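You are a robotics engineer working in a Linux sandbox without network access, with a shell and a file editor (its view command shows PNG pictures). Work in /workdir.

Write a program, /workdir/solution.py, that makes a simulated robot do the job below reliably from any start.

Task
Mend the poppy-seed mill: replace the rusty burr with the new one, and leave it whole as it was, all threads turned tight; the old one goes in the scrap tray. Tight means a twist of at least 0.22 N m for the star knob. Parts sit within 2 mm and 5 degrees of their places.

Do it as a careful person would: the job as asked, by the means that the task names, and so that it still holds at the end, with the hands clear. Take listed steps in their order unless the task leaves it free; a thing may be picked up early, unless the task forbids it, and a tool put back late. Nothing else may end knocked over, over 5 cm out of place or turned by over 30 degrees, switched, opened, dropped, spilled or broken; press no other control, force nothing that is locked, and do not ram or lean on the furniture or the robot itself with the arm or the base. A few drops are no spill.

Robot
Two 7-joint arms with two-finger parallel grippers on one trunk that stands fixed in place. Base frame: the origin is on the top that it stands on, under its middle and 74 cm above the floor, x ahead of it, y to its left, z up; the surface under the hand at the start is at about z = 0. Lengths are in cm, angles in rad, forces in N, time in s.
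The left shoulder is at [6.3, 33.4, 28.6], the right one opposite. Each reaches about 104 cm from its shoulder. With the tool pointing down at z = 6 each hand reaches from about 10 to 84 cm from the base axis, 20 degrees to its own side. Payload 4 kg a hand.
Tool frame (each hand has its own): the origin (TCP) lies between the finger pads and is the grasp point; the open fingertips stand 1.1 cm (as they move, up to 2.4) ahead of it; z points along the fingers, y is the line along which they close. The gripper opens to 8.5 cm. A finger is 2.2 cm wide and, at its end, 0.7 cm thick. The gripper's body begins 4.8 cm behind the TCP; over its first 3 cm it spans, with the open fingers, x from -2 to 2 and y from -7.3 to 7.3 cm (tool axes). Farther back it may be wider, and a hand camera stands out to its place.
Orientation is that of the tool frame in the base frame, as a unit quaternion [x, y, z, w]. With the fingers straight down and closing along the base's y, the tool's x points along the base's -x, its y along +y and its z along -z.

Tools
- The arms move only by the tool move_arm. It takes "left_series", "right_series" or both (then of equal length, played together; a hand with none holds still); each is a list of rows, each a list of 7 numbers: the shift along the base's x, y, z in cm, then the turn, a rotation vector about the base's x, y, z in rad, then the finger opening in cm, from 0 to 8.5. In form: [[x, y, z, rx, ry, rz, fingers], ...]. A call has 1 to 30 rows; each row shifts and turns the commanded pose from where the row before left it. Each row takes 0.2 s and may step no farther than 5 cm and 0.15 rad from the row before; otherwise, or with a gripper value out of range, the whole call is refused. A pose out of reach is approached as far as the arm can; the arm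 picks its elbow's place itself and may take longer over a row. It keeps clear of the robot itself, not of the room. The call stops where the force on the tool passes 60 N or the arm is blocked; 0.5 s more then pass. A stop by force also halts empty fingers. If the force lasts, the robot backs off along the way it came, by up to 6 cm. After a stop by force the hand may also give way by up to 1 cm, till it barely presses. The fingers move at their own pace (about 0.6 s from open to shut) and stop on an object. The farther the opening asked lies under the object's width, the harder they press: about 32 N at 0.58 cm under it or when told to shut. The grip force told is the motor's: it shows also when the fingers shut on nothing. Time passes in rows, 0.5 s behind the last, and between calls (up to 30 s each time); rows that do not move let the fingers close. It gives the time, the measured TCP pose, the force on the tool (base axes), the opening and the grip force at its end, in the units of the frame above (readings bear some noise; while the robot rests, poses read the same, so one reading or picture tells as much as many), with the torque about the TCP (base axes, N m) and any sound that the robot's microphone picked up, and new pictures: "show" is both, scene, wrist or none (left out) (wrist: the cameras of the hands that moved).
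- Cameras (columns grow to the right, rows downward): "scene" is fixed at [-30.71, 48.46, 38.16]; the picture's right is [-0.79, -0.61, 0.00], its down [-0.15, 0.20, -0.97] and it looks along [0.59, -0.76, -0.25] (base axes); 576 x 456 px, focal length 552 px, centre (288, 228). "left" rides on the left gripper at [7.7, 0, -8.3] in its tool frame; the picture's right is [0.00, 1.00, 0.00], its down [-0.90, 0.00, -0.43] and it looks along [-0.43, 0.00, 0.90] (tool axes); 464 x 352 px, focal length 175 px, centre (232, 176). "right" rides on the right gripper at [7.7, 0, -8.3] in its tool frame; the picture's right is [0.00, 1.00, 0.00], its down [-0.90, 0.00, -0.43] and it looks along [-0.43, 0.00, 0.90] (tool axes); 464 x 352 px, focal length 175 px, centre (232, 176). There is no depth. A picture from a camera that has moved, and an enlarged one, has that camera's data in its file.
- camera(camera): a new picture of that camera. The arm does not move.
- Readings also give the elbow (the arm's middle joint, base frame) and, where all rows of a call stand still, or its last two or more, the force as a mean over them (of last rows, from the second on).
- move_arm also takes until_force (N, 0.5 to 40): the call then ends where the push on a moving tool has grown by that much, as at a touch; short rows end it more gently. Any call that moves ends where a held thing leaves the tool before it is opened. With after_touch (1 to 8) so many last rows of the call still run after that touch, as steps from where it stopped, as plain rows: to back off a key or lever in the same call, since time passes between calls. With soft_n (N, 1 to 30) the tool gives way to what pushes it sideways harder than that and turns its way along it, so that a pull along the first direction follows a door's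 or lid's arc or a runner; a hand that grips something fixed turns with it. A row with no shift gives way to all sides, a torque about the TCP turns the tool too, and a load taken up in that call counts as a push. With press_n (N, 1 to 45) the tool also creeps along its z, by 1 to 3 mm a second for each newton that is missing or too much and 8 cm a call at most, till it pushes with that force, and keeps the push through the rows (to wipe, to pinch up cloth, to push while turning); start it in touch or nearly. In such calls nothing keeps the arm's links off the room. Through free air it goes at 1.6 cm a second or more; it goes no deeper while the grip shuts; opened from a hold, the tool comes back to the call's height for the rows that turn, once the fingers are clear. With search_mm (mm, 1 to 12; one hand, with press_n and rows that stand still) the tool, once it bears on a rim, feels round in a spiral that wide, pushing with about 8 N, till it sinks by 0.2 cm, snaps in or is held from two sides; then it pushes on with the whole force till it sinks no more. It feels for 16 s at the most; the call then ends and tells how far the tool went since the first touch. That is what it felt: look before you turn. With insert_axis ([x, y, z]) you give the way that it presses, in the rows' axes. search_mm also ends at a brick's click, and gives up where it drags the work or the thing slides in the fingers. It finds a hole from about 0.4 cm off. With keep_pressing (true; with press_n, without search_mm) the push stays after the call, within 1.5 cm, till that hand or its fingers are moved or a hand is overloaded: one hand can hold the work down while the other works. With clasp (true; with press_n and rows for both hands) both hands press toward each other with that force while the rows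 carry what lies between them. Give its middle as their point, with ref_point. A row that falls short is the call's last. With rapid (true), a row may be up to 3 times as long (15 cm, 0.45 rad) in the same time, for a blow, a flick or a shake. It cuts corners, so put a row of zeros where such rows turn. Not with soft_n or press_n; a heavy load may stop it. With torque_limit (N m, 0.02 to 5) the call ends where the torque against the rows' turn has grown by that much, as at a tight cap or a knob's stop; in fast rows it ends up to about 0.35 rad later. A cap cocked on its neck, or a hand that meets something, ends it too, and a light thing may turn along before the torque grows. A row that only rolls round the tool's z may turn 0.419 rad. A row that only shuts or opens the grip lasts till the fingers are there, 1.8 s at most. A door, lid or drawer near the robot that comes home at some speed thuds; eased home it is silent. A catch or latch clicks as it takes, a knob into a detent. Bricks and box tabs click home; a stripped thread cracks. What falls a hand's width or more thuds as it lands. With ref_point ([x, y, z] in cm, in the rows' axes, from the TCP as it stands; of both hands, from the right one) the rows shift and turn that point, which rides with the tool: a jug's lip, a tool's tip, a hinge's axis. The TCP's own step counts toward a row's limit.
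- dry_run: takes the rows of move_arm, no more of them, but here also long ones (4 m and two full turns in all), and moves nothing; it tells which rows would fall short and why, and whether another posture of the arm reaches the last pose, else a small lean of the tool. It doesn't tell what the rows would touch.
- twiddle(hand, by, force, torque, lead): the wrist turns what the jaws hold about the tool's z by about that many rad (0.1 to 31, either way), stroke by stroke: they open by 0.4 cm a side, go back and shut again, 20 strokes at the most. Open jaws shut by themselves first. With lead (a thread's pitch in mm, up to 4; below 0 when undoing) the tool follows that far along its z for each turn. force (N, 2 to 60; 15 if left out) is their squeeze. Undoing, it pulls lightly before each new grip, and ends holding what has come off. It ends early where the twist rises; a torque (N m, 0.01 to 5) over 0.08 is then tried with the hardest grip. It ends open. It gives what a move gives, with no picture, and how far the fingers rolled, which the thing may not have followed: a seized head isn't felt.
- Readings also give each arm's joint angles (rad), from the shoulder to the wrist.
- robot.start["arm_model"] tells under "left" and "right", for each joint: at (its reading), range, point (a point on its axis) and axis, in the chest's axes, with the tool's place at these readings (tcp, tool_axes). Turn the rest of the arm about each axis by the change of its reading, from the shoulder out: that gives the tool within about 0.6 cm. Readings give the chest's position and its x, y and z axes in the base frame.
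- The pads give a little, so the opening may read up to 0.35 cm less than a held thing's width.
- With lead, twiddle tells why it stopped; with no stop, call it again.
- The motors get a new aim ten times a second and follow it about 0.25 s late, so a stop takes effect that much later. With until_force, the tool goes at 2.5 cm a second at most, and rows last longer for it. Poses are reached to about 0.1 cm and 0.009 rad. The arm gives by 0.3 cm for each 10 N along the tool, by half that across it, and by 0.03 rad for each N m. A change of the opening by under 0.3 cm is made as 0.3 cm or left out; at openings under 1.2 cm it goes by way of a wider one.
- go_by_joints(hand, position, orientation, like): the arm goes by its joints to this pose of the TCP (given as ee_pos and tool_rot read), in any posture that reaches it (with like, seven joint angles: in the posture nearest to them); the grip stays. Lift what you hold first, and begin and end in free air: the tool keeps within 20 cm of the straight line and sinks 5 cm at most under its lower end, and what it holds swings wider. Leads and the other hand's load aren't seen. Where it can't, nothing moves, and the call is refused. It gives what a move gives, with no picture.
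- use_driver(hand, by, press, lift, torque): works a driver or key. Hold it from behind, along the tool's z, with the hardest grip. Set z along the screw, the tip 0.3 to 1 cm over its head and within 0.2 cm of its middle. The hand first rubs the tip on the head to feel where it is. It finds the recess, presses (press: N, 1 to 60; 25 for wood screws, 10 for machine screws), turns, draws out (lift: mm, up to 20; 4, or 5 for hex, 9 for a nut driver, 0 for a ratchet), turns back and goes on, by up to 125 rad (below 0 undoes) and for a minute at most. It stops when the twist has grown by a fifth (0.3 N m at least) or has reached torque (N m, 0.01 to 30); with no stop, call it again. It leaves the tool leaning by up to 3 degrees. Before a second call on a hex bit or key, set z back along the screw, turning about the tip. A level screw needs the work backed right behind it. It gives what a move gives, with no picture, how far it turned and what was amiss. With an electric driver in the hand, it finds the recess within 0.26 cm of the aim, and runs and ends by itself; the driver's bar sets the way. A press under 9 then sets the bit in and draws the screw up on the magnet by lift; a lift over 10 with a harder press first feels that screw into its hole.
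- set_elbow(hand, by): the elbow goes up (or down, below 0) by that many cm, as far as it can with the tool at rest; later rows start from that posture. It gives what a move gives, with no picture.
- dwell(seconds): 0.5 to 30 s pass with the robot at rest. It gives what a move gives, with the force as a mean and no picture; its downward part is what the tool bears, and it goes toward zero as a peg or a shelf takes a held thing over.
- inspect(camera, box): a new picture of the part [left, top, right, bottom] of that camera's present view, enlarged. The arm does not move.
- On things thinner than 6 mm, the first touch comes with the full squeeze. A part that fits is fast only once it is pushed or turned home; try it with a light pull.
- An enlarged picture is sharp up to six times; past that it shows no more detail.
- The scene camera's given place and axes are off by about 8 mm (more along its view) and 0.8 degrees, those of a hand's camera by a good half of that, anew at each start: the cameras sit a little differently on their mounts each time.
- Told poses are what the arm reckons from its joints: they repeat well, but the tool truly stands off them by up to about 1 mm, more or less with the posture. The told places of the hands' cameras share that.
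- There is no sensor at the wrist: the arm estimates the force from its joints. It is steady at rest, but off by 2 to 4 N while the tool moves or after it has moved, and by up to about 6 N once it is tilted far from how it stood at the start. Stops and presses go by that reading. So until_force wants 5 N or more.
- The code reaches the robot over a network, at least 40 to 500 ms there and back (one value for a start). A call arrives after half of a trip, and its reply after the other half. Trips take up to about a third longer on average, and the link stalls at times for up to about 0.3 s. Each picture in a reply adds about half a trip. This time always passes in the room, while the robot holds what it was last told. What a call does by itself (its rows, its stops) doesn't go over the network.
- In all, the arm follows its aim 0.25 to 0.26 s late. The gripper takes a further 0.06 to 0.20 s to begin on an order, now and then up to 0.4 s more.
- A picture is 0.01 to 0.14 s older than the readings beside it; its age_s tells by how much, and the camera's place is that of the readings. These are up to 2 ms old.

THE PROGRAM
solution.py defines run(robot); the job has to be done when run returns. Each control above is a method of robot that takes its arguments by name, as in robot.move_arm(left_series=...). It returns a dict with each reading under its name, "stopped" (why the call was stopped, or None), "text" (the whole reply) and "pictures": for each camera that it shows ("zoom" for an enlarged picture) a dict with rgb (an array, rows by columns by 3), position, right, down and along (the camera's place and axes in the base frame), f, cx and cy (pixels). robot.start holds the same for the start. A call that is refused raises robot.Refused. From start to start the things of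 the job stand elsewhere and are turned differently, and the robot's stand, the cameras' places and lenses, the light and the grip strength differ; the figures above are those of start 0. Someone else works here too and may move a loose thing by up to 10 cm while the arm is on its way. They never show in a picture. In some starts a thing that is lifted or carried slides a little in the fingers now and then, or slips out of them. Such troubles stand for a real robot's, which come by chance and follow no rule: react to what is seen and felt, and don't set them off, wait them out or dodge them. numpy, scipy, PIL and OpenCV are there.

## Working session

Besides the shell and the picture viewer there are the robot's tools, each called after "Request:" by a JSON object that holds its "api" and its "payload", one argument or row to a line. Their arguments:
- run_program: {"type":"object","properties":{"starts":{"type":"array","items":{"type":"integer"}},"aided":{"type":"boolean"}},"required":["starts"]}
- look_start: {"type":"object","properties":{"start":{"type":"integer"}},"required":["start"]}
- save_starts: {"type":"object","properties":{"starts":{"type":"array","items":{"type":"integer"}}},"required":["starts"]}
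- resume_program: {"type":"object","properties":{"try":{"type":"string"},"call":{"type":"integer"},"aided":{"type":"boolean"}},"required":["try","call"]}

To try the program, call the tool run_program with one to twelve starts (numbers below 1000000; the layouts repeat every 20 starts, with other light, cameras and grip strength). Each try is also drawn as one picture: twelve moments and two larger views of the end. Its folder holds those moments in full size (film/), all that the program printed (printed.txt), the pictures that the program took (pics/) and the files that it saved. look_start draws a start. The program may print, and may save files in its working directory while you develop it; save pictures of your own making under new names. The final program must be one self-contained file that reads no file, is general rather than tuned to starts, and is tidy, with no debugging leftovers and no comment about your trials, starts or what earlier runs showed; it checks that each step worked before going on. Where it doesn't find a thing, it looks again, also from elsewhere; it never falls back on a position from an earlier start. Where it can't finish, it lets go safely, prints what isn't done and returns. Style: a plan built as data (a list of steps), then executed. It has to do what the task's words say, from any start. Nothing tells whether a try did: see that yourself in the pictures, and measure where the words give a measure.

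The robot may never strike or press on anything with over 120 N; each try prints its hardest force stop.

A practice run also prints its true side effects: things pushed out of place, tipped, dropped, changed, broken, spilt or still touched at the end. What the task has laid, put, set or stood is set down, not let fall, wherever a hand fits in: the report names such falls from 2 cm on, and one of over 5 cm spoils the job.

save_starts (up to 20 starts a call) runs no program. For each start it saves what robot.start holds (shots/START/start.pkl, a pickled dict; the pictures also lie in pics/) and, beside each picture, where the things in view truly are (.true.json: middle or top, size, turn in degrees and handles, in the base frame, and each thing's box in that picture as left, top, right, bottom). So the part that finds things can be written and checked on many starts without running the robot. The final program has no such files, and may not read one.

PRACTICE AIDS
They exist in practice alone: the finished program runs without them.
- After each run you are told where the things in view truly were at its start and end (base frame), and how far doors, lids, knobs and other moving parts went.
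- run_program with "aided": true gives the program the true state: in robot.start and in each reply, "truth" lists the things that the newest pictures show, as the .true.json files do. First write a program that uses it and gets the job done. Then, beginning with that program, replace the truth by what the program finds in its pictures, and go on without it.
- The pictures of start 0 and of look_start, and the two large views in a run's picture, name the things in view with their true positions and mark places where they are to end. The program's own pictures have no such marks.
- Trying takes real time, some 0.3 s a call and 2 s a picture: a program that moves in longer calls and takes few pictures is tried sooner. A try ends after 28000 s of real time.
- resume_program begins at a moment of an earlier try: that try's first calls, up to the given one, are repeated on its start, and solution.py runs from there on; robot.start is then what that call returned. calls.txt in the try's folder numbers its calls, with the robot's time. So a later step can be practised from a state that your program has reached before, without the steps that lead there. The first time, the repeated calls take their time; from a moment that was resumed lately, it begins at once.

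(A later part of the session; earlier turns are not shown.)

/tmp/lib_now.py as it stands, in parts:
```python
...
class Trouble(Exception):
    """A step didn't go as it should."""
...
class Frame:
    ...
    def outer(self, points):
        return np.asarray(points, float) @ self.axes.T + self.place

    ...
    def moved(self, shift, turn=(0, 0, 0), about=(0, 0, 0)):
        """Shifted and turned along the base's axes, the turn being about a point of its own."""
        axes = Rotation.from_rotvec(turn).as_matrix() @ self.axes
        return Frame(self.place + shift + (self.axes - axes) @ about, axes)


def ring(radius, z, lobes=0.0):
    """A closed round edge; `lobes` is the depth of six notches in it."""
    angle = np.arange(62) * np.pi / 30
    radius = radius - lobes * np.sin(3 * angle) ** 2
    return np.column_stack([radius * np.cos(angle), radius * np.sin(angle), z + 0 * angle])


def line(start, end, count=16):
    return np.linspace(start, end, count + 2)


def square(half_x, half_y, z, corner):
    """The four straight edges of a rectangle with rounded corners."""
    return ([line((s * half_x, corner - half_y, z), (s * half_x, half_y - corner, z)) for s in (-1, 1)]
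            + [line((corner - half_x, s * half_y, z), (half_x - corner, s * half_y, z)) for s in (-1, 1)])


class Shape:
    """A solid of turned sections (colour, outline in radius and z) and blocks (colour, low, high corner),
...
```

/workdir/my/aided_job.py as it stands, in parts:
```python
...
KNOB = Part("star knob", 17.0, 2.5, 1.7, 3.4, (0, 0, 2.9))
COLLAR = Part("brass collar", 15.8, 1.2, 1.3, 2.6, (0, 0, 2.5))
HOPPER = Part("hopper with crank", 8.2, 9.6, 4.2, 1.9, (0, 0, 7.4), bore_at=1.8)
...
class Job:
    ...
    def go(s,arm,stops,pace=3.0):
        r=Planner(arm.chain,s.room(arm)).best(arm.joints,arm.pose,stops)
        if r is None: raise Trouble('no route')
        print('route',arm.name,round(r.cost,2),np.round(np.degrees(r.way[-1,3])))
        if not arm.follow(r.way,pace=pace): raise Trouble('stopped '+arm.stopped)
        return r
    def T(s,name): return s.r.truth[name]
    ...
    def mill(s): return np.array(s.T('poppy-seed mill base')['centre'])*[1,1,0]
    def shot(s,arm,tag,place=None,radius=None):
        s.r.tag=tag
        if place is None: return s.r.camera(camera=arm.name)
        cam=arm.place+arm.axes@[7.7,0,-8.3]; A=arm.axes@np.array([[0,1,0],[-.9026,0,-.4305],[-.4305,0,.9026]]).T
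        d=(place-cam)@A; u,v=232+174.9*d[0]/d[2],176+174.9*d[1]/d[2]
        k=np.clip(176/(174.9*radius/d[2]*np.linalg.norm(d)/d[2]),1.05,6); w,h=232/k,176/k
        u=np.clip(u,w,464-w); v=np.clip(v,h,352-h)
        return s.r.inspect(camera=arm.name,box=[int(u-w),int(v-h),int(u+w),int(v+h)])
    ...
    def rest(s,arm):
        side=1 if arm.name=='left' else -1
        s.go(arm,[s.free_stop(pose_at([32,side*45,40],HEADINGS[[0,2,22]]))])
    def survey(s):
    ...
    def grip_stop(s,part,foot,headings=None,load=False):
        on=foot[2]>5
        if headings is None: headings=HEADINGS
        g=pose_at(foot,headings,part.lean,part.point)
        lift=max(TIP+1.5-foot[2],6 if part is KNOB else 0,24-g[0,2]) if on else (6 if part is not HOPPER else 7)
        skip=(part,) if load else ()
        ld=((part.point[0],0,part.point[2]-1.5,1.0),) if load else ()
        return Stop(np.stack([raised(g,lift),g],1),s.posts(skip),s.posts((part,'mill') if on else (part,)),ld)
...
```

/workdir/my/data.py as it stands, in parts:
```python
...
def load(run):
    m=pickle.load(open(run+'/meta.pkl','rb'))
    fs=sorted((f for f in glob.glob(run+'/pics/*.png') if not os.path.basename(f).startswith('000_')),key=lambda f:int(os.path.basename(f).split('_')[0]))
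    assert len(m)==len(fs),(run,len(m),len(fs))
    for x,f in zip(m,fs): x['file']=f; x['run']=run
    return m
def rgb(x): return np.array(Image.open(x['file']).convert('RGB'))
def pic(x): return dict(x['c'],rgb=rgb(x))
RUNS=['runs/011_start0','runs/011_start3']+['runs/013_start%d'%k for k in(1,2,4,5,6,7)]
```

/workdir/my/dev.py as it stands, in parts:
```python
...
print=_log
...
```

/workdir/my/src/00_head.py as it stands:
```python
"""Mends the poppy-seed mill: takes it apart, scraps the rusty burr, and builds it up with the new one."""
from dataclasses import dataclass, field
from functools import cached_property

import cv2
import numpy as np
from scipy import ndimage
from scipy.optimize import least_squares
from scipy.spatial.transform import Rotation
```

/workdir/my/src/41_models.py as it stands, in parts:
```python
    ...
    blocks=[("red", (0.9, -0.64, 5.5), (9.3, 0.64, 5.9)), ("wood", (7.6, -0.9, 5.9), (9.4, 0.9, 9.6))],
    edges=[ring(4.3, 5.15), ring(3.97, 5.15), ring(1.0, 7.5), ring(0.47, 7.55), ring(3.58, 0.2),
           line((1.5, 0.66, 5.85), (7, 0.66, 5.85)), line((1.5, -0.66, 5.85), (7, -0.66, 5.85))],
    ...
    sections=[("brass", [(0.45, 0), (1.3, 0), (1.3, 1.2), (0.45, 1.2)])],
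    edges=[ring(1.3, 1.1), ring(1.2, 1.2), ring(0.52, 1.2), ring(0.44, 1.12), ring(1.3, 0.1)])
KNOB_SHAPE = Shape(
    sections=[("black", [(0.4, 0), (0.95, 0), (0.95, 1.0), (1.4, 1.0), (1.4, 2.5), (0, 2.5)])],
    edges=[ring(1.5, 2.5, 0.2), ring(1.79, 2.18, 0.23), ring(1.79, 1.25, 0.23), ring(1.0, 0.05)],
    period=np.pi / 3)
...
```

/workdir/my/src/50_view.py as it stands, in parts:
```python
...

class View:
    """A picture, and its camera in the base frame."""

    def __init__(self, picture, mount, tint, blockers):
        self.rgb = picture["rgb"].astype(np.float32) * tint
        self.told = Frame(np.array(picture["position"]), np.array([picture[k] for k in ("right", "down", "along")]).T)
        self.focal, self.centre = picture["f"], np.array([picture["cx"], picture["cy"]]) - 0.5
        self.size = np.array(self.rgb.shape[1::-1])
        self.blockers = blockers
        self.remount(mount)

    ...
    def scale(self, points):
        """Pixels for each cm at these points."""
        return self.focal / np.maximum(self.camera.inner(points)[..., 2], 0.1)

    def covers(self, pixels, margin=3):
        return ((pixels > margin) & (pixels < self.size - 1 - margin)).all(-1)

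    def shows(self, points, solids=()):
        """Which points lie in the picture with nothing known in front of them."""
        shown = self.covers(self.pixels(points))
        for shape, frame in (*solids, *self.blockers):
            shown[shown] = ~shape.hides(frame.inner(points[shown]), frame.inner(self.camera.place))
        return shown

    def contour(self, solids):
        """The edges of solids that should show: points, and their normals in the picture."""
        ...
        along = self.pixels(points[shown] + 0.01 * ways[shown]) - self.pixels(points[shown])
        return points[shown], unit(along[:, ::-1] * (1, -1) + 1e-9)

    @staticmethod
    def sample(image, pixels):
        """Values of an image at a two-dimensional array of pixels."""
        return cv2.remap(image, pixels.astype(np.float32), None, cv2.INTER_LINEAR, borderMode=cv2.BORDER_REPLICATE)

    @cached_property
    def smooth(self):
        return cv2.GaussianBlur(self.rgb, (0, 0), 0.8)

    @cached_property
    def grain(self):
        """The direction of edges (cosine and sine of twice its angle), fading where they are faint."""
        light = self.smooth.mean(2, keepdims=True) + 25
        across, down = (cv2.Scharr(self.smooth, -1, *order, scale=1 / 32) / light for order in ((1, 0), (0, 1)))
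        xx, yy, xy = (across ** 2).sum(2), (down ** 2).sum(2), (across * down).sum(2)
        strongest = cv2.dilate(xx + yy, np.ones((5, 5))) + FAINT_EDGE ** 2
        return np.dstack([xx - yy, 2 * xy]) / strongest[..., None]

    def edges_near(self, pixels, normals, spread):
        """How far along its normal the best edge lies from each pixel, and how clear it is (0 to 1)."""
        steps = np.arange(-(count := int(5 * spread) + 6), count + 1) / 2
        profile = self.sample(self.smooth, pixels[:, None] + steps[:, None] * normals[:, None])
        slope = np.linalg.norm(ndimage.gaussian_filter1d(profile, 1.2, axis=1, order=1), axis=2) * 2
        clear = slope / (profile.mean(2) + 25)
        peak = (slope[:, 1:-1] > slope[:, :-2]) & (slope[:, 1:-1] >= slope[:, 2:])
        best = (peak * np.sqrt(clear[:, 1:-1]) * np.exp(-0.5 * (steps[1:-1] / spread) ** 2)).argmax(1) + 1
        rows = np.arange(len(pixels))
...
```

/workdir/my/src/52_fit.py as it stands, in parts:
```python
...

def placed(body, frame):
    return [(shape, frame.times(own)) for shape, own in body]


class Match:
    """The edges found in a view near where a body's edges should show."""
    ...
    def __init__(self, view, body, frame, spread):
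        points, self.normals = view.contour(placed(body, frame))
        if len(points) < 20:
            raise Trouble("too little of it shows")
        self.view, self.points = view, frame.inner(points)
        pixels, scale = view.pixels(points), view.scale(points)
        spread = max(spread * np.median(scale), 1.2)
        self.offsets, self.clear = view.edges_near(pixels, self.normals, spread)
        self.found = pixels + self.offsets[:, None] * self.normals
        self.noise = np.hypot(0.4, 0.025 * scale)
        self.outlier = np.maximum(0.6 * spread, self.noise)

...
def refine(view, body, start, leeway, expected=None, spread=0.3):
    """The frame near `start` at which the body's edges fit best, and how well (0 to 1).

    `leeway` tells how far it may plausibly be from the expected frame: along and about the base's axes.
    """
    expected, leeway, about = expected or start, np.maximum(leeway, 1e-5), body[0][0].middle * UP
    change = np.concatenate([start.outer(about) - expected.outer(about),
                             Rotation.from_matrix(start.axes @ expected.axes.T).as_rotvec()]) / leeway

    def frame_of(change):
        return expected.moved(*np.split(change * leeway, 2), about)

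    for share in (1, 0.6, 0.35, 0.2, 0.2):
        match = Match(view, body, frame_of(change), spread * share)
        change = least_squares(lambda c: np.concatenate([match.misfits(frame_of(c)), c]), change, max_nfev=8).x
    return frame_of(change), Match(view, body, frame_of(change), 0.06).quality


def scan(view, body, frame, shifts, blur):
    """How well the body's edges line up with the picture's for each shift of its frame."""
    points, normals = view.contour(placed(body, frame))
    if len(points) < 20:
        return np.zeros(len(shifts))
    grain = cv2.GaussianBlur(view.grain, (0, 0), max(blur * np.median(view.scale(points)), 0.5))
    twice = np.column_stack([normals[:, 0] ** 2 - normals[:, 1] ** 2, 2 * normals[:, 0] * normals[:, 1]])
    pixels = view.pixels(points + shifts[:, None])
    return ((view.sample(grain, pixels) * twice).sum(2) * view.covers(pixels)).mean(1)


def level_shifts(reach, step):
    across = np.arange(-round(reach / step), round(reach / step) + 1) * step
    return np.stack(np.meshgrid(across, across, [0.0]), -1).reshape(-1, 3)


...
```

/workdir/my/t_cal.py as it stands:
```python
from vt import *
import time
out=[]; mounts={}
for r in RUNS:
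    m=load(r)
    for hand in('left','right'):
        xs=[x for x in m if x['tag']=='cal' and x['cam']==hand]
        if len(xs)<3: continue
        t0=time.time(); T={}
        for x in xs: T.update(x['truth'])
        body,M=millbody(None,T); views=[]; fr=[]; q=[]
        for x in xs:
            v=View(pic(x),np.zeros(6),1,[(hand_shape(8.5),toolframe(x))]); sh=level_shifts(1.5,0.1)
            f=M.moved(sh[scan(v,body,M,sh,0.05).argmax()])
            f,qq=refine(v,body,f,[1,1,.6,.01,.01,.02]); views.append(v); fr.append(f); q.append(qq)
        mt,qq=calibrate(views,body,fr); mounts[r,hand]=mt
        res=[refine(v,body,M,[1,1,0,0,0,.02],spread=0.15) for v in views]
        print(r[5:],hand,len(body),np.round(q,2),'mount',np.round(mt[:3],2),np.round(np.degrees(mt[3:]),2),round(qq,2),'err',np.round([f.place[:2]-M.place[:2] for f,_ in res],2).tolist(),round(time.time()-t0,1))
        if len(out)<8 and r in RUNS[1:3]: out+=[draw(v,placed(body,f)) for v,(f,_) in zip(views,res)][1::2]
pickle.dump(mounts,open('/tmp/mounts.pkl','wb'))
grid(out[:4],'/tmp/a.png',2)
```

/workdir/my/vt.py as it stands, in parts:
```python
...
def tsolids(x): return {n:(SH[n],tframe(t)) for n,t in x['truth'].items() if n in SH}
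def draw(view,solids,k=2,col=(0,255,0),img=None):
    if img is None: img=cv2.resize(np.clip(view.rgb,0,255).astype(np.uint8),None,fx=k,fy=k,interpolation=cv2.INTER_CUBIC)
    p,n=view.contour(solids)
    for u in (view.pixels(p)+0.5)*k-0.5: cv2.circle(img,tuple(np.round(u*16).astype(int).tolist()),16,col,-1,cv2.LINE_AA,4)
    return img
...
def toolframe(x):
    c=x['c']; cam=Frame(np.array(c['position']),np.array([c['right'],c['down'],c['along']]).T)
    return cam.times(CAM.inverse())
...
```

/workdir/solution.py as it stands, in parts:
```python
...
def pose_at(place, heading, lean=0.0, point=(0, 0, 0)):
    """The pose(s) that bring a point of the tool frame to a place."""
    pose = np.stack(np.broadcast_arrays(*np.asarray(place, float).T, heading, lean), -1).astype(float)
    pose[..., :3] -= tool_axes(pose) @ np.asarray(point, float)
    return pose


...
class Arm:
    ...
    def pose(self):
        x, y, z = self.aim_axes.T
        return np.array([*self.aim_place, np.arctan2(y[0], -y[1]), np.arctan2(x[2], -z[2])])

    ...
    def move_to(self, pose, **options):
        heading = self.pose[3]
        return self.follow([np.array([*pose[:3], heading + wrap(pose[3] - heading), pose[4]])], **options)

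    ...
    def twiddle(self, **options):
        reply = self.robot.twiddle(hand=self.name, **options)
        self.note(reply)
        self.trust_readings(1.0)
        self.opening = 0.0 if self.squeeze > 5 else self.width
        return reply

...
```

View /tmp/a.png

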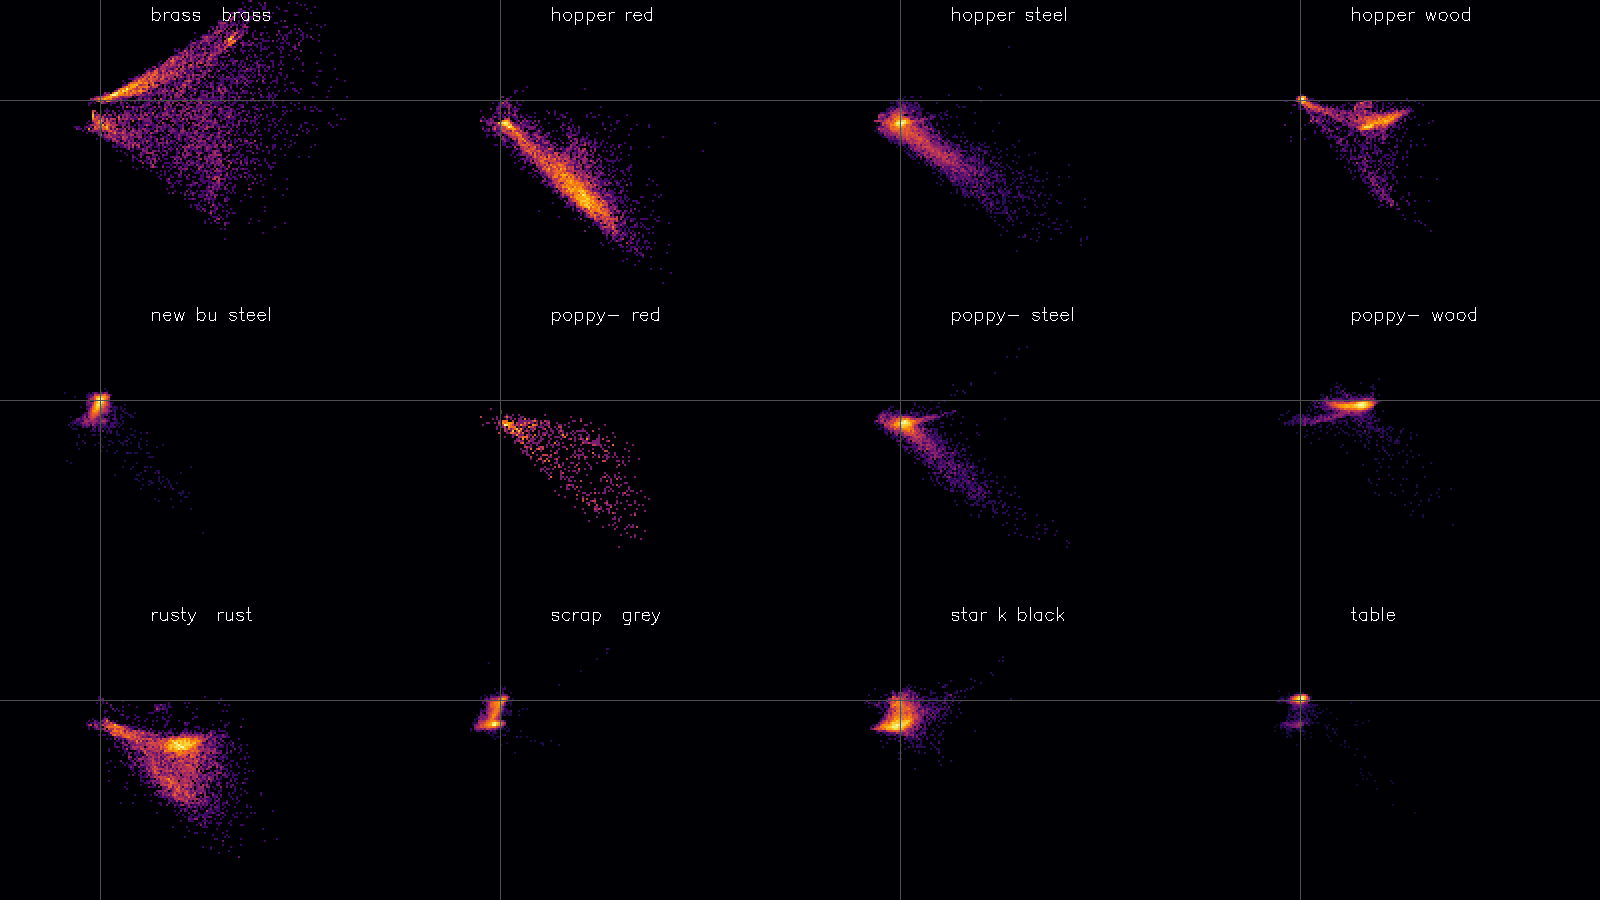

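```bash
cd /workdir; python3 - <<'E'
s=open('my/src/41_models.py').read()
s=s.replace("ring(1.3, 1.1), ring(1.2, 1.2), ring(0.52, 1.2), ring(0.44, 1.12), ring(1.3, 0.1)","ring(1.3, 1.11), ring(0.45, 1.15), ring(1.3, 0.08)")
s=s.replace("ring(0.47, 7.55)","ring(0.47, 7.52)").replace("ring(1.79, 1.25, 0.23)","ring(1.79, 1.3, 0.23)")
open('my/src/41_models.py','w').write(s)
E
cat > my/exp_tq.py <<'E'

def run(robot):
    j=Job(robot); j.survey(); M=j.mill(); arm=j.arms['left']; j.rest(j.arms['right']); arm.opening=5.5
    j.go(arm,[j.grip_stop(KNOB,M+[0,0,17])]); arm.move_to(pose_at(M+[0,0,17],arm.pose[3],0,KNOB.point),pace=1)
    def say(w,rep):
        j.shot(arm,'tq',M+[0,0,10],12); _bi.print(w,[j.T(n)['yaw'] for n in(KNOB.name,COLLAR.name,HOPPER.name,'poppy-seed mill base')],j.T(KNOB.name)['centre'][2],rep.get('fingers rolled'),rep.get('strokes'),rep['left_ft_torque'][2],rep.get('heard'),(rep['stopped'] or '')[:50])
    say('start',robot.dwell(seconds=0.5))
    say('loosen',arm.twiddle(by=-1.5,lead=-1.25,force=20))
    for t in(0.15,0.22,0.3,0.4,0.5,0.65,0.9,1.3):
        say(t,arm.twiddle(by=3,lead=1.25,force=20,torque=t))
E
cat my/src/{00,10,20,30}*.py my/aided_job.py my/exp_tq.py my/dev.py > solution.py
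```

```text
(no output)
```

Request:
{"api": "run_program", "payload": {
  "starts": [0,6],
  "aided": true
}}

```text
start 0: the program ran to its end; ended at 182 s after 34 calls; force stops 0; side effects: none; picture: runs/015_start0/film.png
truly, at the start (base frame, cm): poppy-seed mill base middle [32.5, -15.8, 8.9], turned -94.0 degrees; new burr middle [17.4, -24.9, 1.4], turned -127.0 degrees; hopper with crank middle [33.9, -18.0, 13.0], turned -59.0 degrees; brass collar middle [32.5, -15.8, 16.4], turned -94.0 degrees; star knob middle [32.5, -15.8, 18.2], turned -94.0 degrees; rusty burr middle [32.5, -15.8, 8.6], turned -94.0 degrees; scrap top [23.7, 5.1, 0.4], turned -65.0 degrees; leaflet middle [58.1, -31.1, 13.3], turned -84.0 degrees
truly, at the end (base frame, cm): poppy-seed mill base middle [32.5, -15.8, 8.9], turned -94.0 degrees; new burr middle [17.4, -24.9, 1.4], turned -127.0 degrees; hopper with crank middle [33.9, -18.0, 13.0], turned -59.0 degrees; brass collar middle [32.5, -15.8, 16.4], turned -94.0 degrees; star knob middle [32.5, -15.8, 18.2], turned -143.0 degrees; rusty burr middle [32.5, -15.8, 8.6], turned -94.0 degrees; scrap top [23.7, 5.1, 0.4], turned -65.0 degrees; scrap tray middle [23.7, 5.1, 1.1], turned -65.0 degrees; leaflet middle [58.1, -31.1, 13.3], turned -84.0 degrees
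start [-94.0, -94.0, -59.0, -94.0] 18.2 None None 0.09 None 
loosen [-8.0, -94.0, -59.0, -94.0] 18.3 -1.501 2 0.08 None 
0.15 [-100.0, -94.0, -59.0, -94.0] 18.2 1.222 3 0.23 None the twist at the wrist rose to the torque asked fo
0.22 [-110.0, -94.0, -59.0, -94.0] 18.2 0.035 2 0.09 None the twist at the wrist rose to the torque asked fo
0.3 [-117.0, -94.0, -59.0, -94.0] 18.2 0.017 2 0.11 None the twist at the wrist rose to the torque asked fo
0.4 [-129.0, -94.0, -59.0, -94.0] 18.2 0.017 2 0.08 None the twist at the wrist rose to the torque asked fo
0.5 [-136.0, -94.0, -59.0, -94.0] 18.2 0.017 2 0.06 None the twist at the wrist rose to the torque asked fo
0.65 [-140.0, -94.0, -59.0, -94.0] 18.2 2.635 5 0.15 None the twist at the wrist rose to the torque asked fo
0.9 [-141.0, -94.0, -59.0, -94.0] 18.2 3.002 3 0.2 None 
1.3 [-143.0, -94.0, -59.0, -94.0] 18.2 1.78 4 0.05 None it turns too hard, or the strokes slip, at about 0

start 6: the program ran to its end; ended at 152 s after 33 calls; force stops 0; side effects: none; picture: runs/015_start6/film.png
truly, at the start (base frame, cm): poppy-seed mill base middle [20.7, -1.2, 8.9], turned -86.0 degrees; new burr middle [29.6, -17.1, 1.4], turned -82.0 degrees; hopper with crank middle [22.3, -3.3, 13.0], turned -51.0 degrees; brass collar middle [20.7, -1.2, 16.4], turned -86.0 degrees; star knob middle [20.7, -1.2, 18.2], turned -86.0 degrees; rusty burr middle [20.7, -1.2, 8.6], turned -86.0 degrees; scrap top [18.5, 22.4, 0.4], turned -101.0 degrees; leaflet middle [52.0, -27.0, 13.3], turned -102.0 degrees
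truly, at the end (base frame, cm): poppy-seed mill base middle [20.7, -1.2, 8.9], turned -86.0 degrees; new burr middle [29.6, -17.1, 1.4], turned -82.0 degrees; hopper with crank middle [22.3, -3.3, 13.0], turned -51.0 degrees; brass collar middle [20.7, -1.2, 16.4], turned -86.0 degrees; star knob middle [20.7, -1.2, 18.2], turned -134.0 degrees; rusty burr middle [20.7, -1.2, 8.6], turned -86.0 degrees; scrap top [18.5, 22.4, 0.4], turned -101.0 degrees; scrap tray middle [18.5, 22.4, 1.1], turned -101.0 degrees; leaflet middle [52.0, -27.0, 13.3], turned -102.0 degrees
start [-86.0, -86.0, -51.0, -86.0] 18.2 None None 0.05 None 
loosen [1.0, -85.0, -50.0, -86.0] 18.3 -1.501 2 -0.03 None 
0.15 [-93.0, -85.0, -51.0, -86.0] 18.2 1.588 3 0.11 None the twist at the wrist rose to the torque asked fo
0.22 [-100.0, -85.0, -51.0, -86.0] 18.2 0.017 2 0.01 None the twist at the wrist rose to the torque asked fo
0.3 [-107.0, -85.0, -51.0, -86.0] 18.2 0.017 2 0.04 None the twist at the wrist rose to the torque asked fo
0.4 [-111.0, -85.0, -51.0, -86.0] 18.2 0.209 2 -0.03 None the twist at the wrist rose to the torque asked fo
0.5 [-119.0, -85.0, -51.0, -86.0] 18.2 0.017 2 0.04 None the twist at the wrist rose to the torque asked fo
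0.65 [-127.0, -85.0, -51.0, -86.0] 18.2 0.017 2 0.0 None the twist at the wrist rose to the torque asked fo
0.9 [-133.0, -86.0, -51.0, -86.0] 18.2 3.002 2 0.11 None 
1.3 [-134.0, -86.0, -51.0, -86.0] 18.2 3.002 3 -0.05 None
```

```bash
cd /workdir
cat > my/src/41_models.py <<'E'


def burr_shape(cone, faces):
    return Shape(
        sections=[(faces, [(0.45, 0.2), (0.45, 0), (2.8, 0), (2.8, 0.2)]),
                  (cone, [(0.45, 0.1), (2.8, 0.1), (2.8, 1.1), (1.3, 2.7), (0.45, 2.7)]),
                  (faces, [(0.45, 2.6), (1.3, 2.6), (1.2, 2.8), (0.45, 2.8)])],
        edges=[ring(1.2, 2.8), ring(0.44, 2.8), ring(2.79, 1.1), ring(2.79, 0)])


NEW_SHAPE, OLD_SHAPE = burr_shape("mirror", "grey"), burr_shape("rust", "rust")
MILL_SHAPE = Shape(
    sections=[("red", [(0, 2.0), (5.7, 2.0), (5.6, 2.7), (3.6, 3.1), (3.6, 4.7), (0, 4.7)]),
              ("mirror", [(0, 4.6), (5.0, 4.6), (5.79, 5.97), (5.46, 5.97), (4.9, 4.93), (0, 4.93)]),
              ("red", [(0, 4.9), (2.0, 4.9), (2.0, 7.2), (0, 7.2)]),
              ("mirror", [(0, 7.2), (0.4, 7.2), (0.4, 17.7), (0.3, 17.8), (0, 17.8)])],
    blocks=[("wood", (-7.4, -7.4, 0.4), (7.4, 7.4, 1.7))],
    edges=[ring(5.79, 5.97), ring(5.46, 5.97), ring(4.9, 4.93), ring(2.0, 7.2), ring(0.3, 17.8),
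           *square(7.47, 7.47, 1.7, 0.8)],
    period=np.pi / 2)
HOPPER_SHAPE = Shape(
    sections=[("red", [(2.9, 0), (3.58, 0), (3.58, 2.0), (2.3, 2.2), (1.8, 2.2), (2.9, 0)]),
              ("mirror", [(1.9, 2.2), (2.3, 2.2), (4.3, 5.15), (3.97, 5.15), (1.9, 2.2)]),
              ("red", [(0.45, 1.8), (1.0, 1.8), (1.0, 7.55), (0.45, 7.55)])],
    blocks=[("red", (0.9, -0.64, 5.5), (9.3, 0.64, 5.9)), ("wood", (7.6, -0.9, 5.9), (9.4, 0.9, 9.6))],
    edges=[ring(4.3, 5.15), ring(3.97, 5.15), ring(1.0, 7.5), ring(0.47, 7.52), ring(3.58, 0.2),
           line((1.5, 0.66, 5.85), (7, 0.66, 5.85), 30), line((1.5, -0.66, 5.85), (7, -0.66, 5.85), 30)],
    period=2 * np.pi)
COLLAR_SHAPE = Shape(
    sections=[("brass", [(0.45, 0), (1.3, 0), (1.3, 1.2), (0.45, 1.2)])],
    edges=[ring(1.3, 1.11), ring(0.45, 1.15), ring(1.3, 0.08), ring(0.45, 0.05)])
KNOB_SHAPE = Shape(
    sections=[("black", [(0.4, 0), (1.0, 0), (1.0, 1.0), (1.55, 1.1), (1.65, 1.3), (1.65, 1.7), (1.65, 2.2),
                         (1.35, 2.5), (0, 2.5)])],
    edges=[ring(1.5, 2.5, 0.2), ring(1.79, 2.18, 0.23), ring(1.79, 1.3, 0.23), ring(1.0, 0.05)],
    period=np.pi / 3)
TRAY_SHAPE = Shape(
    blocks=[("grey", (-5.5, -4.75, 0), (5.5, 4.75, 0.4))],
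    edges=square(5.75, 5.0, 2.2, 1.3),
    period=np.pi)


def tip_ahead(width):
    """How far the fingertips stand ahead of the TCP at an opening."""
    return np.interp(width, (0, 3.4, 5.6, 8.5), (2.4, 2.2, 1.9, 1.1))


def hand_shape(width):
    """The parts of a gripper that its camera sees, in the tool frame."""
    blocks = [("grey", (-2.4, -4.5, -7), (2.4, 4.5, -4.6))]
    for half, thick, back, short in ((1.25, 1.0, -1.8, -0.1), (1.5, 2.2, -3, 1.6), (2.2, 5.0, -6, 3.6)):
        front = tip_ahead(width) - short
        blocks += [("grey", (-half, width / 2 - 0.1, back), (half, width / 2 + thick, front)),
                   ("grey", (-half, -width / 2 - thick, back), (half, 0.1 - width / 2, front))]
    return Shape(blocks=blocks)


@dataclass(frozen=True, eq=False)
class Thing:
    name: str
    shape: Shape
    radius: float        # of the room that it takes up
    patch: tuple         # what it looks like from afar: colour, height, radius
    rests: tuple = ()    # how it may lie when it has toppled: tilt and spin, in degrees


@dataclass(frozen=True, eq=False)
class Part(Thing):
    seat: float = 0.0    # the height of its underside on the mill
    mouth: float = 0.0   # how far up in it the bore begins
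    waist: tuple = ()    # where it is taken: height, width, and how far the fingertips reach below that
    belt: tuple = ()     # the height and width at which it is taken when it has toppled
    lean: float = 0.0    # of the hand, so that the spindle passes in front of the gripper's body


SPINDLE_TOP = 17.8
TRAY_FLOOR = 0.4
BURR = dict(seat=7.2, mouth=0.0, belt=(0.55, 5.6), lean=np.radians(41), rests=((133, 0), (180, 0), (90, 0)))
MILL = Thing("mill", MILL_SHAPE, 10.0, ("wood", 1.7, 8.5))
TRAY = Thing("scrap tray", TRAY_SHAPE, 7.0, ("grey", 1.0, 5.0))
KNOB = Part("star knob", KNOB_SHAPE, 1.8, ("black", 1.8, 1.6), seat=17.0, waist=(1.75, 3.4, 1.05), belt=(1.75, 3.4),
            rests=[(tilt, spin) for tilt in (55, 90, 180) for spin in (0, 30)])
COLLAR = Part("brass collar", COLLAR_SHAPE, 1.3, ("brass", 0.9, 1.3), seat=15.8, waist=(0.6, 2.6, 0.45),
              belt=(0.6, 2.6), rests=((90, 0),))
HOPPER = Part("hopper", HOPPER_SHAPE, 4.3, ("red", 3.5, 4.3), seat=8.2, mouth=1.8, waist=(6.6, 1.9, 1.5),
              belt=(1.0, 7.1), rests=[(82, spin) for spin in (-60, 60)])
OLD_BURR = Part("rusty burr", OLD_SHAPE, 2.8, ("rust", 1.6, 2.6), waist=(0.55, 5.6, 0.85), **BURR)
NEW_BURR = Part("new burr", NEW_SHAPE, 2.8, ("grey", 2.2, 2.0), waist=(0.55, 5.6, 0.45), **BURR)
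E
python3 - <<'E'
s=open('/workdir/my/src/50_view.py').read()
s=s.replace('''

class View:''','''
COLOURS = {  # ranges of greenness, warmth and lightness, as logarithms of ratios to the table's colour
    "table": ((-0.05, 0.07), (-0.1, 0.1), (-1.1, 0.7)),
    "wood": ((-0.16, 0.04), (0.14, 0.55), (-1.6, 0.7)),
    "brass": ((-0.03, 1.0), (0.22, 2.0), (-2.5, 1.0)),
    "red": ((-1.5, -0.2), (0.1, 1.5), (-3.0, 0.5)),
    "rust": ((-0.55, -0.11), (0.2, 0.8), (-3.0, 0.5)),
    "grey": ((-0.25, -0.06), (-0.16, 0.14), (-1.3, 1.5)),
    "black": ((-0.3, 0.0), (-0.2, 0.2), (-4.0, -0.35))}


class View:''')
s=s.replace('''        self.rgb = picture["rgb"].astype(np.float32) * tint
''','''        self.smooth = cv2.GaussianBlur(picture["rgb"].astype(np.float32), (0, 0), 0.8)
        self.table_colour = table_colour
''').replace("def __init__(self, picture, mount, tint, blockers):","def __init__(self, picture, mount, table_colour, blockers):").replace("self.rgb.shape","self.smooth.shape")
s=s.replace('''    @cached_property
    def smooth(self):
        return cv2.GaussianBlur(self.rgb, (0, 0), 0.8)
''','''    @cached_property
    def colours(self):
        """For each colour's name, how well each pixel has it (0 to 1)."""
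        red, green, blue = np.log((self.smooth + 3) / (self.table_colour + 3)).transpose(2, 0, 1)
        tones = green - (red + blue) / 2, (red - blue) / 2, (red + green + blue) / 3
        return {name: np.prod([np.clip(0.5 + np.minimum(tone - low, high - tone) / soft, 0, 1)
                               for tone, (low, high), soft in zip(tones, ranges, (0.04, 0.06, 0.3))], 0, np.float32)
                for name, ranges in COLOURS.items()}

    def colour_at(self, name, points):
        """How well a two-dimensional array of points shows a colour; 0 outside the picture."""
        pixels = self.pixels(points)
        return self.sample(self.colours[name], pixels) * self.covers(pixels, 0)
''')
open('/workdir/my/src/50_view.py','w').write(s)
s=open('/workdir/my/src/52_fit.py').read()
a=s.index("def scan("); b=s.index("def level_shifts")
s=s[:a]+'''def colour_score(view, body, frame, shifts):
    """The share of the body's surface that shows its own colour, for each shift of its frame."""
    solids = placed(body, frame)
    points = np.concatenate([own.outer(shape.skin) for shape, own in solids])
    names = np.concatenate([shape.colours for shape, _ in solids])
    every = np.flatnonzero(names != "mirror")[::2 * len(solids)]
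    shown = every[view.shows(points[every], solids)]
    total = sum(view.colour_at(name, points[shown][names[shown] == name] + shifts[:, None]).sum(1)
                for name in set(names[shown]))
    return total / max(len(shown), 1) + np.zeros(len(shifts))


def edge_score(view, body, frame, shifts, blur):
    """How well the body's edges run along the picture's, for each shift of its frame."""
    points, normals = view.contour(placed(body, frame))
    if len(points) < 20:
        return np.zeros(len(shifts))
    grain = cv2.GaussianBlur(view.grain, (0, 0), max(blur * np.median(view.scale(points)), 0.5))
    twice = np.column_stack([normals[:, 0] ** 2 - normals[:, 1] ** 2, 2 * normals[:, 0] * normals[:, 1]])
    pixels = view.pixels(points + shifts[:, None])
    return ((view.sample(grain, pixels) * twice).sum(2) * view.covers(pixels)).mean(1)


def recognise(view, body, guesses, shifts, leeway):
    """The best fit that grows from any of the guessed frames with any of the shifts, and its merit (0 to 1)."""
    leads = []
    for guess in guesses:
        scores = edge_score(view, body, guess, shifts, 0.06) + 0.3 * colour_score(view, body, guess, shifts)
        leads.append((scores.max(), guess.moved(shifts[scores.argmax()])))
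    fits = [(0.0, guesses[0])]
    for _, lead in sorted(leads, key=itemgetter(0), reverse=True)[:1 + len(guesses) // 20]:
        frame, quality = refine(view, body, lead, leeway, spread=0.15)
        fits.append((quality * min(1.0, 0.3 + 1.4 * colour_score(view, body, frame, np.zeros((1, 3)))[0]), frame))
    return max(fits, key=itemgetter(0))[::-1]


def likely_places(view, thing, count, near=None):
    """Places on the table where a patch of a thing's colour lies with table around it."""
    colour, height, radius = thing.patch
    step = min(radius / 4, 0.5)
    cells = np.stack(np.meshgrid(np.arange(-10, 80, step), np.arange(-70, 70, step), [height], indexing="ij"), -1)[:, :, 0]
    apart = np.linalg.norm(level_shifts(1.7 * radius + 2, step), axis=1)
    apart = apart.reshape(int(np.sqrt(len(apart))), -1)

    def share(name, area):
        return cv2.filter2D(view.colour_at(name, cells).astype(np.float32), -1, area / area.sum())

    around = (apart > 1.4 * radius + 1) & (apart < 1.7 * radius + 2)
    scores = (share(colour, apart < radius) - 0.7 * share(colour, around)) * (0.15 + share("table", around))
    if near is not None:
        scores *= 1 + np.exp(-(np.linalg.norm(cells[..., :2] - near[:2], axis=-1) / 15) ** 2)
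    peaks = np.argwhere((scores == ndimage.maximum_filter(scores, int(3 * radius / step))) & (scores > 0.05))
    return [cells[i, j] * (1, 1, 0) for i, j in sorted(peaks, key=lambda peak: -scores[tuple(peak)])[:count]]


'''+s[b:]
s=s.replace('''        if len(points) < 20:
            raise Trouble("too little of it shows")
        self.view''','''        self.view''')
s=s.replace('''        match = Match(view, body, frame_of(change), spread * share)
''','''        try:
            match = Match(view, body, frame_of(change), spread * share)
        except Hidden:
            return start, 0.0
''').replace("(1, 0.6, 0.35, 0.2, 0.2)","(1, 0.6, 0.4, 0.3, 0.3)").replace("    return frame_of(change), Match(view, body, frame_of(change), 0.06).quality","    return frame_of(change), match.quality")
s=s.replace('''        self.view, self.points''','''        if len(points) < 20:
            raise Hidden("too little of it shows")
        self.view, self.points''').replace('''def placed(body''','''class Hidden(Trouble):
    """Too little of a thing shows in a picture."""


def placed(body''')
open('/workdir/my/src/52_fit.py','w').write(s)
s=open('/workdir/my/src/00_head.py').read()
s=s.replace("from functools import cached_property","from functools import cached_property\nfrom operator import itemgetter"); open('/workdir/my/src/00_head.py','w').write(s)
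s=open('/workdir/my/vt.py').read()
s=s.replace("view.rgb","view.smooth")+'''
TH={'poppy-seed mill base':MILL,'new burr':NEW_BURR,'rusty burr':OLD_BURR,'hopper with crank':HOPPER,'brass collar':COLLAR,'star knob':KNOB,'scrap tray':TRAY}
def tablecol(x):
    v=View(pic(x),np.zeros(6),1,[]); c=level_shifts(18,1)+(26,0,0); u=v.pixels(c); return np.median(v.sample(v.smooth,u[v.covers(u)][None])[0],0)
def width_of(x):
    if 'read' in x: return x['read'][x['cam']+'_gripper_width']
    t=x['tag']; tag=t.split(' ')[0]; w=5.6 if 'burr' in t or tag=='hex' else 3.4 if 'knob' in t else 2.6 if 'collar' in t else 1.9 if 'hopper' in t else 8.5
    return min(8.5,w+(2.1 if tag in('hover','open') else (1.2 if w==5.6 else 2) if tag=='put' else 2 if tag=='fitted' else 0))
def mkview(x,col,mount=None): return View(pic(x),np.zeros(6) if mount is None else mount,col,[(hand_shape(width_of(x)),toolframe(x))])
'''
open('/workdir/my/vt.py','w').write(s)
E
cd my; sed -i 's/sh\[scan(v,body,M,sh,0.05).argmax()\]/sh[edge_score(v,body,M,sh,0.05).argmax()]/' t_cal.py
cat > t_prop.py <<'E'
from vt import *
import collections,time
res=collections.defaultdict(list); t0=time.time()
for r in RUNS+['runs/012_start20','runs/012_start21','runs/012_start22']:
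    m=load(r); col={}
    for x in m:
        if x['cam']=='scene': continue
        if x['cam'] not in col: col[x['cam']]=tablecol(x)
        if 'zoom' in x['file']: continue
        v=mkview(x,col[x['cam']]); so=tsolids(x)
        for n,(sh,f) in so.items():
            if f.place[2]>1: continue
            if v.shows(f.outer(sh.skin[::20]),[s for k,s in so.items() if k!=n and not(sh is MILL_SHAPE)]).mean()<0.8: continue
            P=likely_places(v,TH[n],8); d=[np.linalg.norm(p[:2]-f.place[:2]) for p in P]; k=int(np.argmin(d)) if d else -1
            res[n].append((k if d and d[k]<3.5 else -1,round(d[k],1) if d else 99,x['file'][5:]))
for n,a in res.items():
    print(n,collections.Counter(k for k,_,_ in a),'dist',np.percentile([d for k,d,_ in a if k>=0],[50,90,100]).round(1),[f for k,_,f in a if k<0 or k>2][:6])
print(time.time()-t0)
E
python3 t_prop.py
```

```text
scrap tray Counter({0: 41, 1: 4, 2: 3}) dist [1.  1.5 2.3] []
poppy-seed mill base Counter({0: 32, 1: 14, 2: 13, -1: 5, 3: 1}) dist [1.7 2.4 3.5] ['013_start1/pics/078_left.png', '013_start1/pics/090_left.png', '013_start2/pics/004_left.png', '013_start2/pics/018_left.png', '013_start2/pics/068_left.png', '013_start5/pics/008_right.png']
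new burr Counter({0: 52, 1: 1}) dist [1.1 1.9 2.2] []
star knob Counter({0: 18, -1: 5, 2: 1}) dist [0.4 0.7 1.8] ['013_start5/pics/057_left.png', '013_start5/pics/078_left.png', '013_start6/pics/091_left.png', '013_start6/pics/154_left.png', '013_start6/pics/205_left.png']
brass collar Counter({0: 11, 1: 5, -1: 1, 2: 1, 7: 1}) dist [0.4 1.2 1.3] ['011_start3/pics/127_left.png', '013_start6/pics/099_left.png']
rusty burr Counter({-1: 1, 1: 1, 0: 1}) dist [1.6 2.1 2.2] ['011_start0/pics/111_left.png']
hopper with crank Counter({0: 3, 1: 1}) dist [1.8 2.2 2.2] []
6.207227468490601
```

```bash
cd /workdir; ls; ls my my/src; wc -l my/src/* my/*.py
```

```text
my
pics
runs
shots
solution.py
start0
my:
a.png
aided_job.py
b.png
data.py
dev.py
exp_side.py
exp_slip.py
exp_tq.py
kin_test.py
mk.sh
mont.py
ov.py
plan_test.py
runs
scenes0.png
scenes1.png
src
summ.py
t_cal.py
t_col.py
t_model.py
t_prop.py
vt.py
xlib.py

my/src:
00_head.py
10_kin.py
20_room.py
30_arm.py
40_shapes.py
41_models.py
50_view.py
52_fit.py
   11 my/src/00_head.py
  105 my/src/10_kin.py
  125 my/src/20_room.py
   94 my/src/30_arm.py
  128 my/src/40_shapes.py
   88 my/src/41_models.py
  101 my/src/50_view.py
  141 my/src/52_fit.py
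  214 my/aided_job.py
   11 my/data.py
   30 my/dev.py
   16 my/exp_side.py
   20 my/exp_slip.py
   10 my/exp_tq.py
   22 my/kin_test.py
   14 my/mont.py
   13 my/ov.py
   34 my/plan_test.py
   12 my/summ.py
   21 my/t_cal.py
   29 my/t_col.py
   37 my/t_model.py
   18 my/t_prop.py
   46 my/vt.py
   49 my/xlib.py
 1389 total
```

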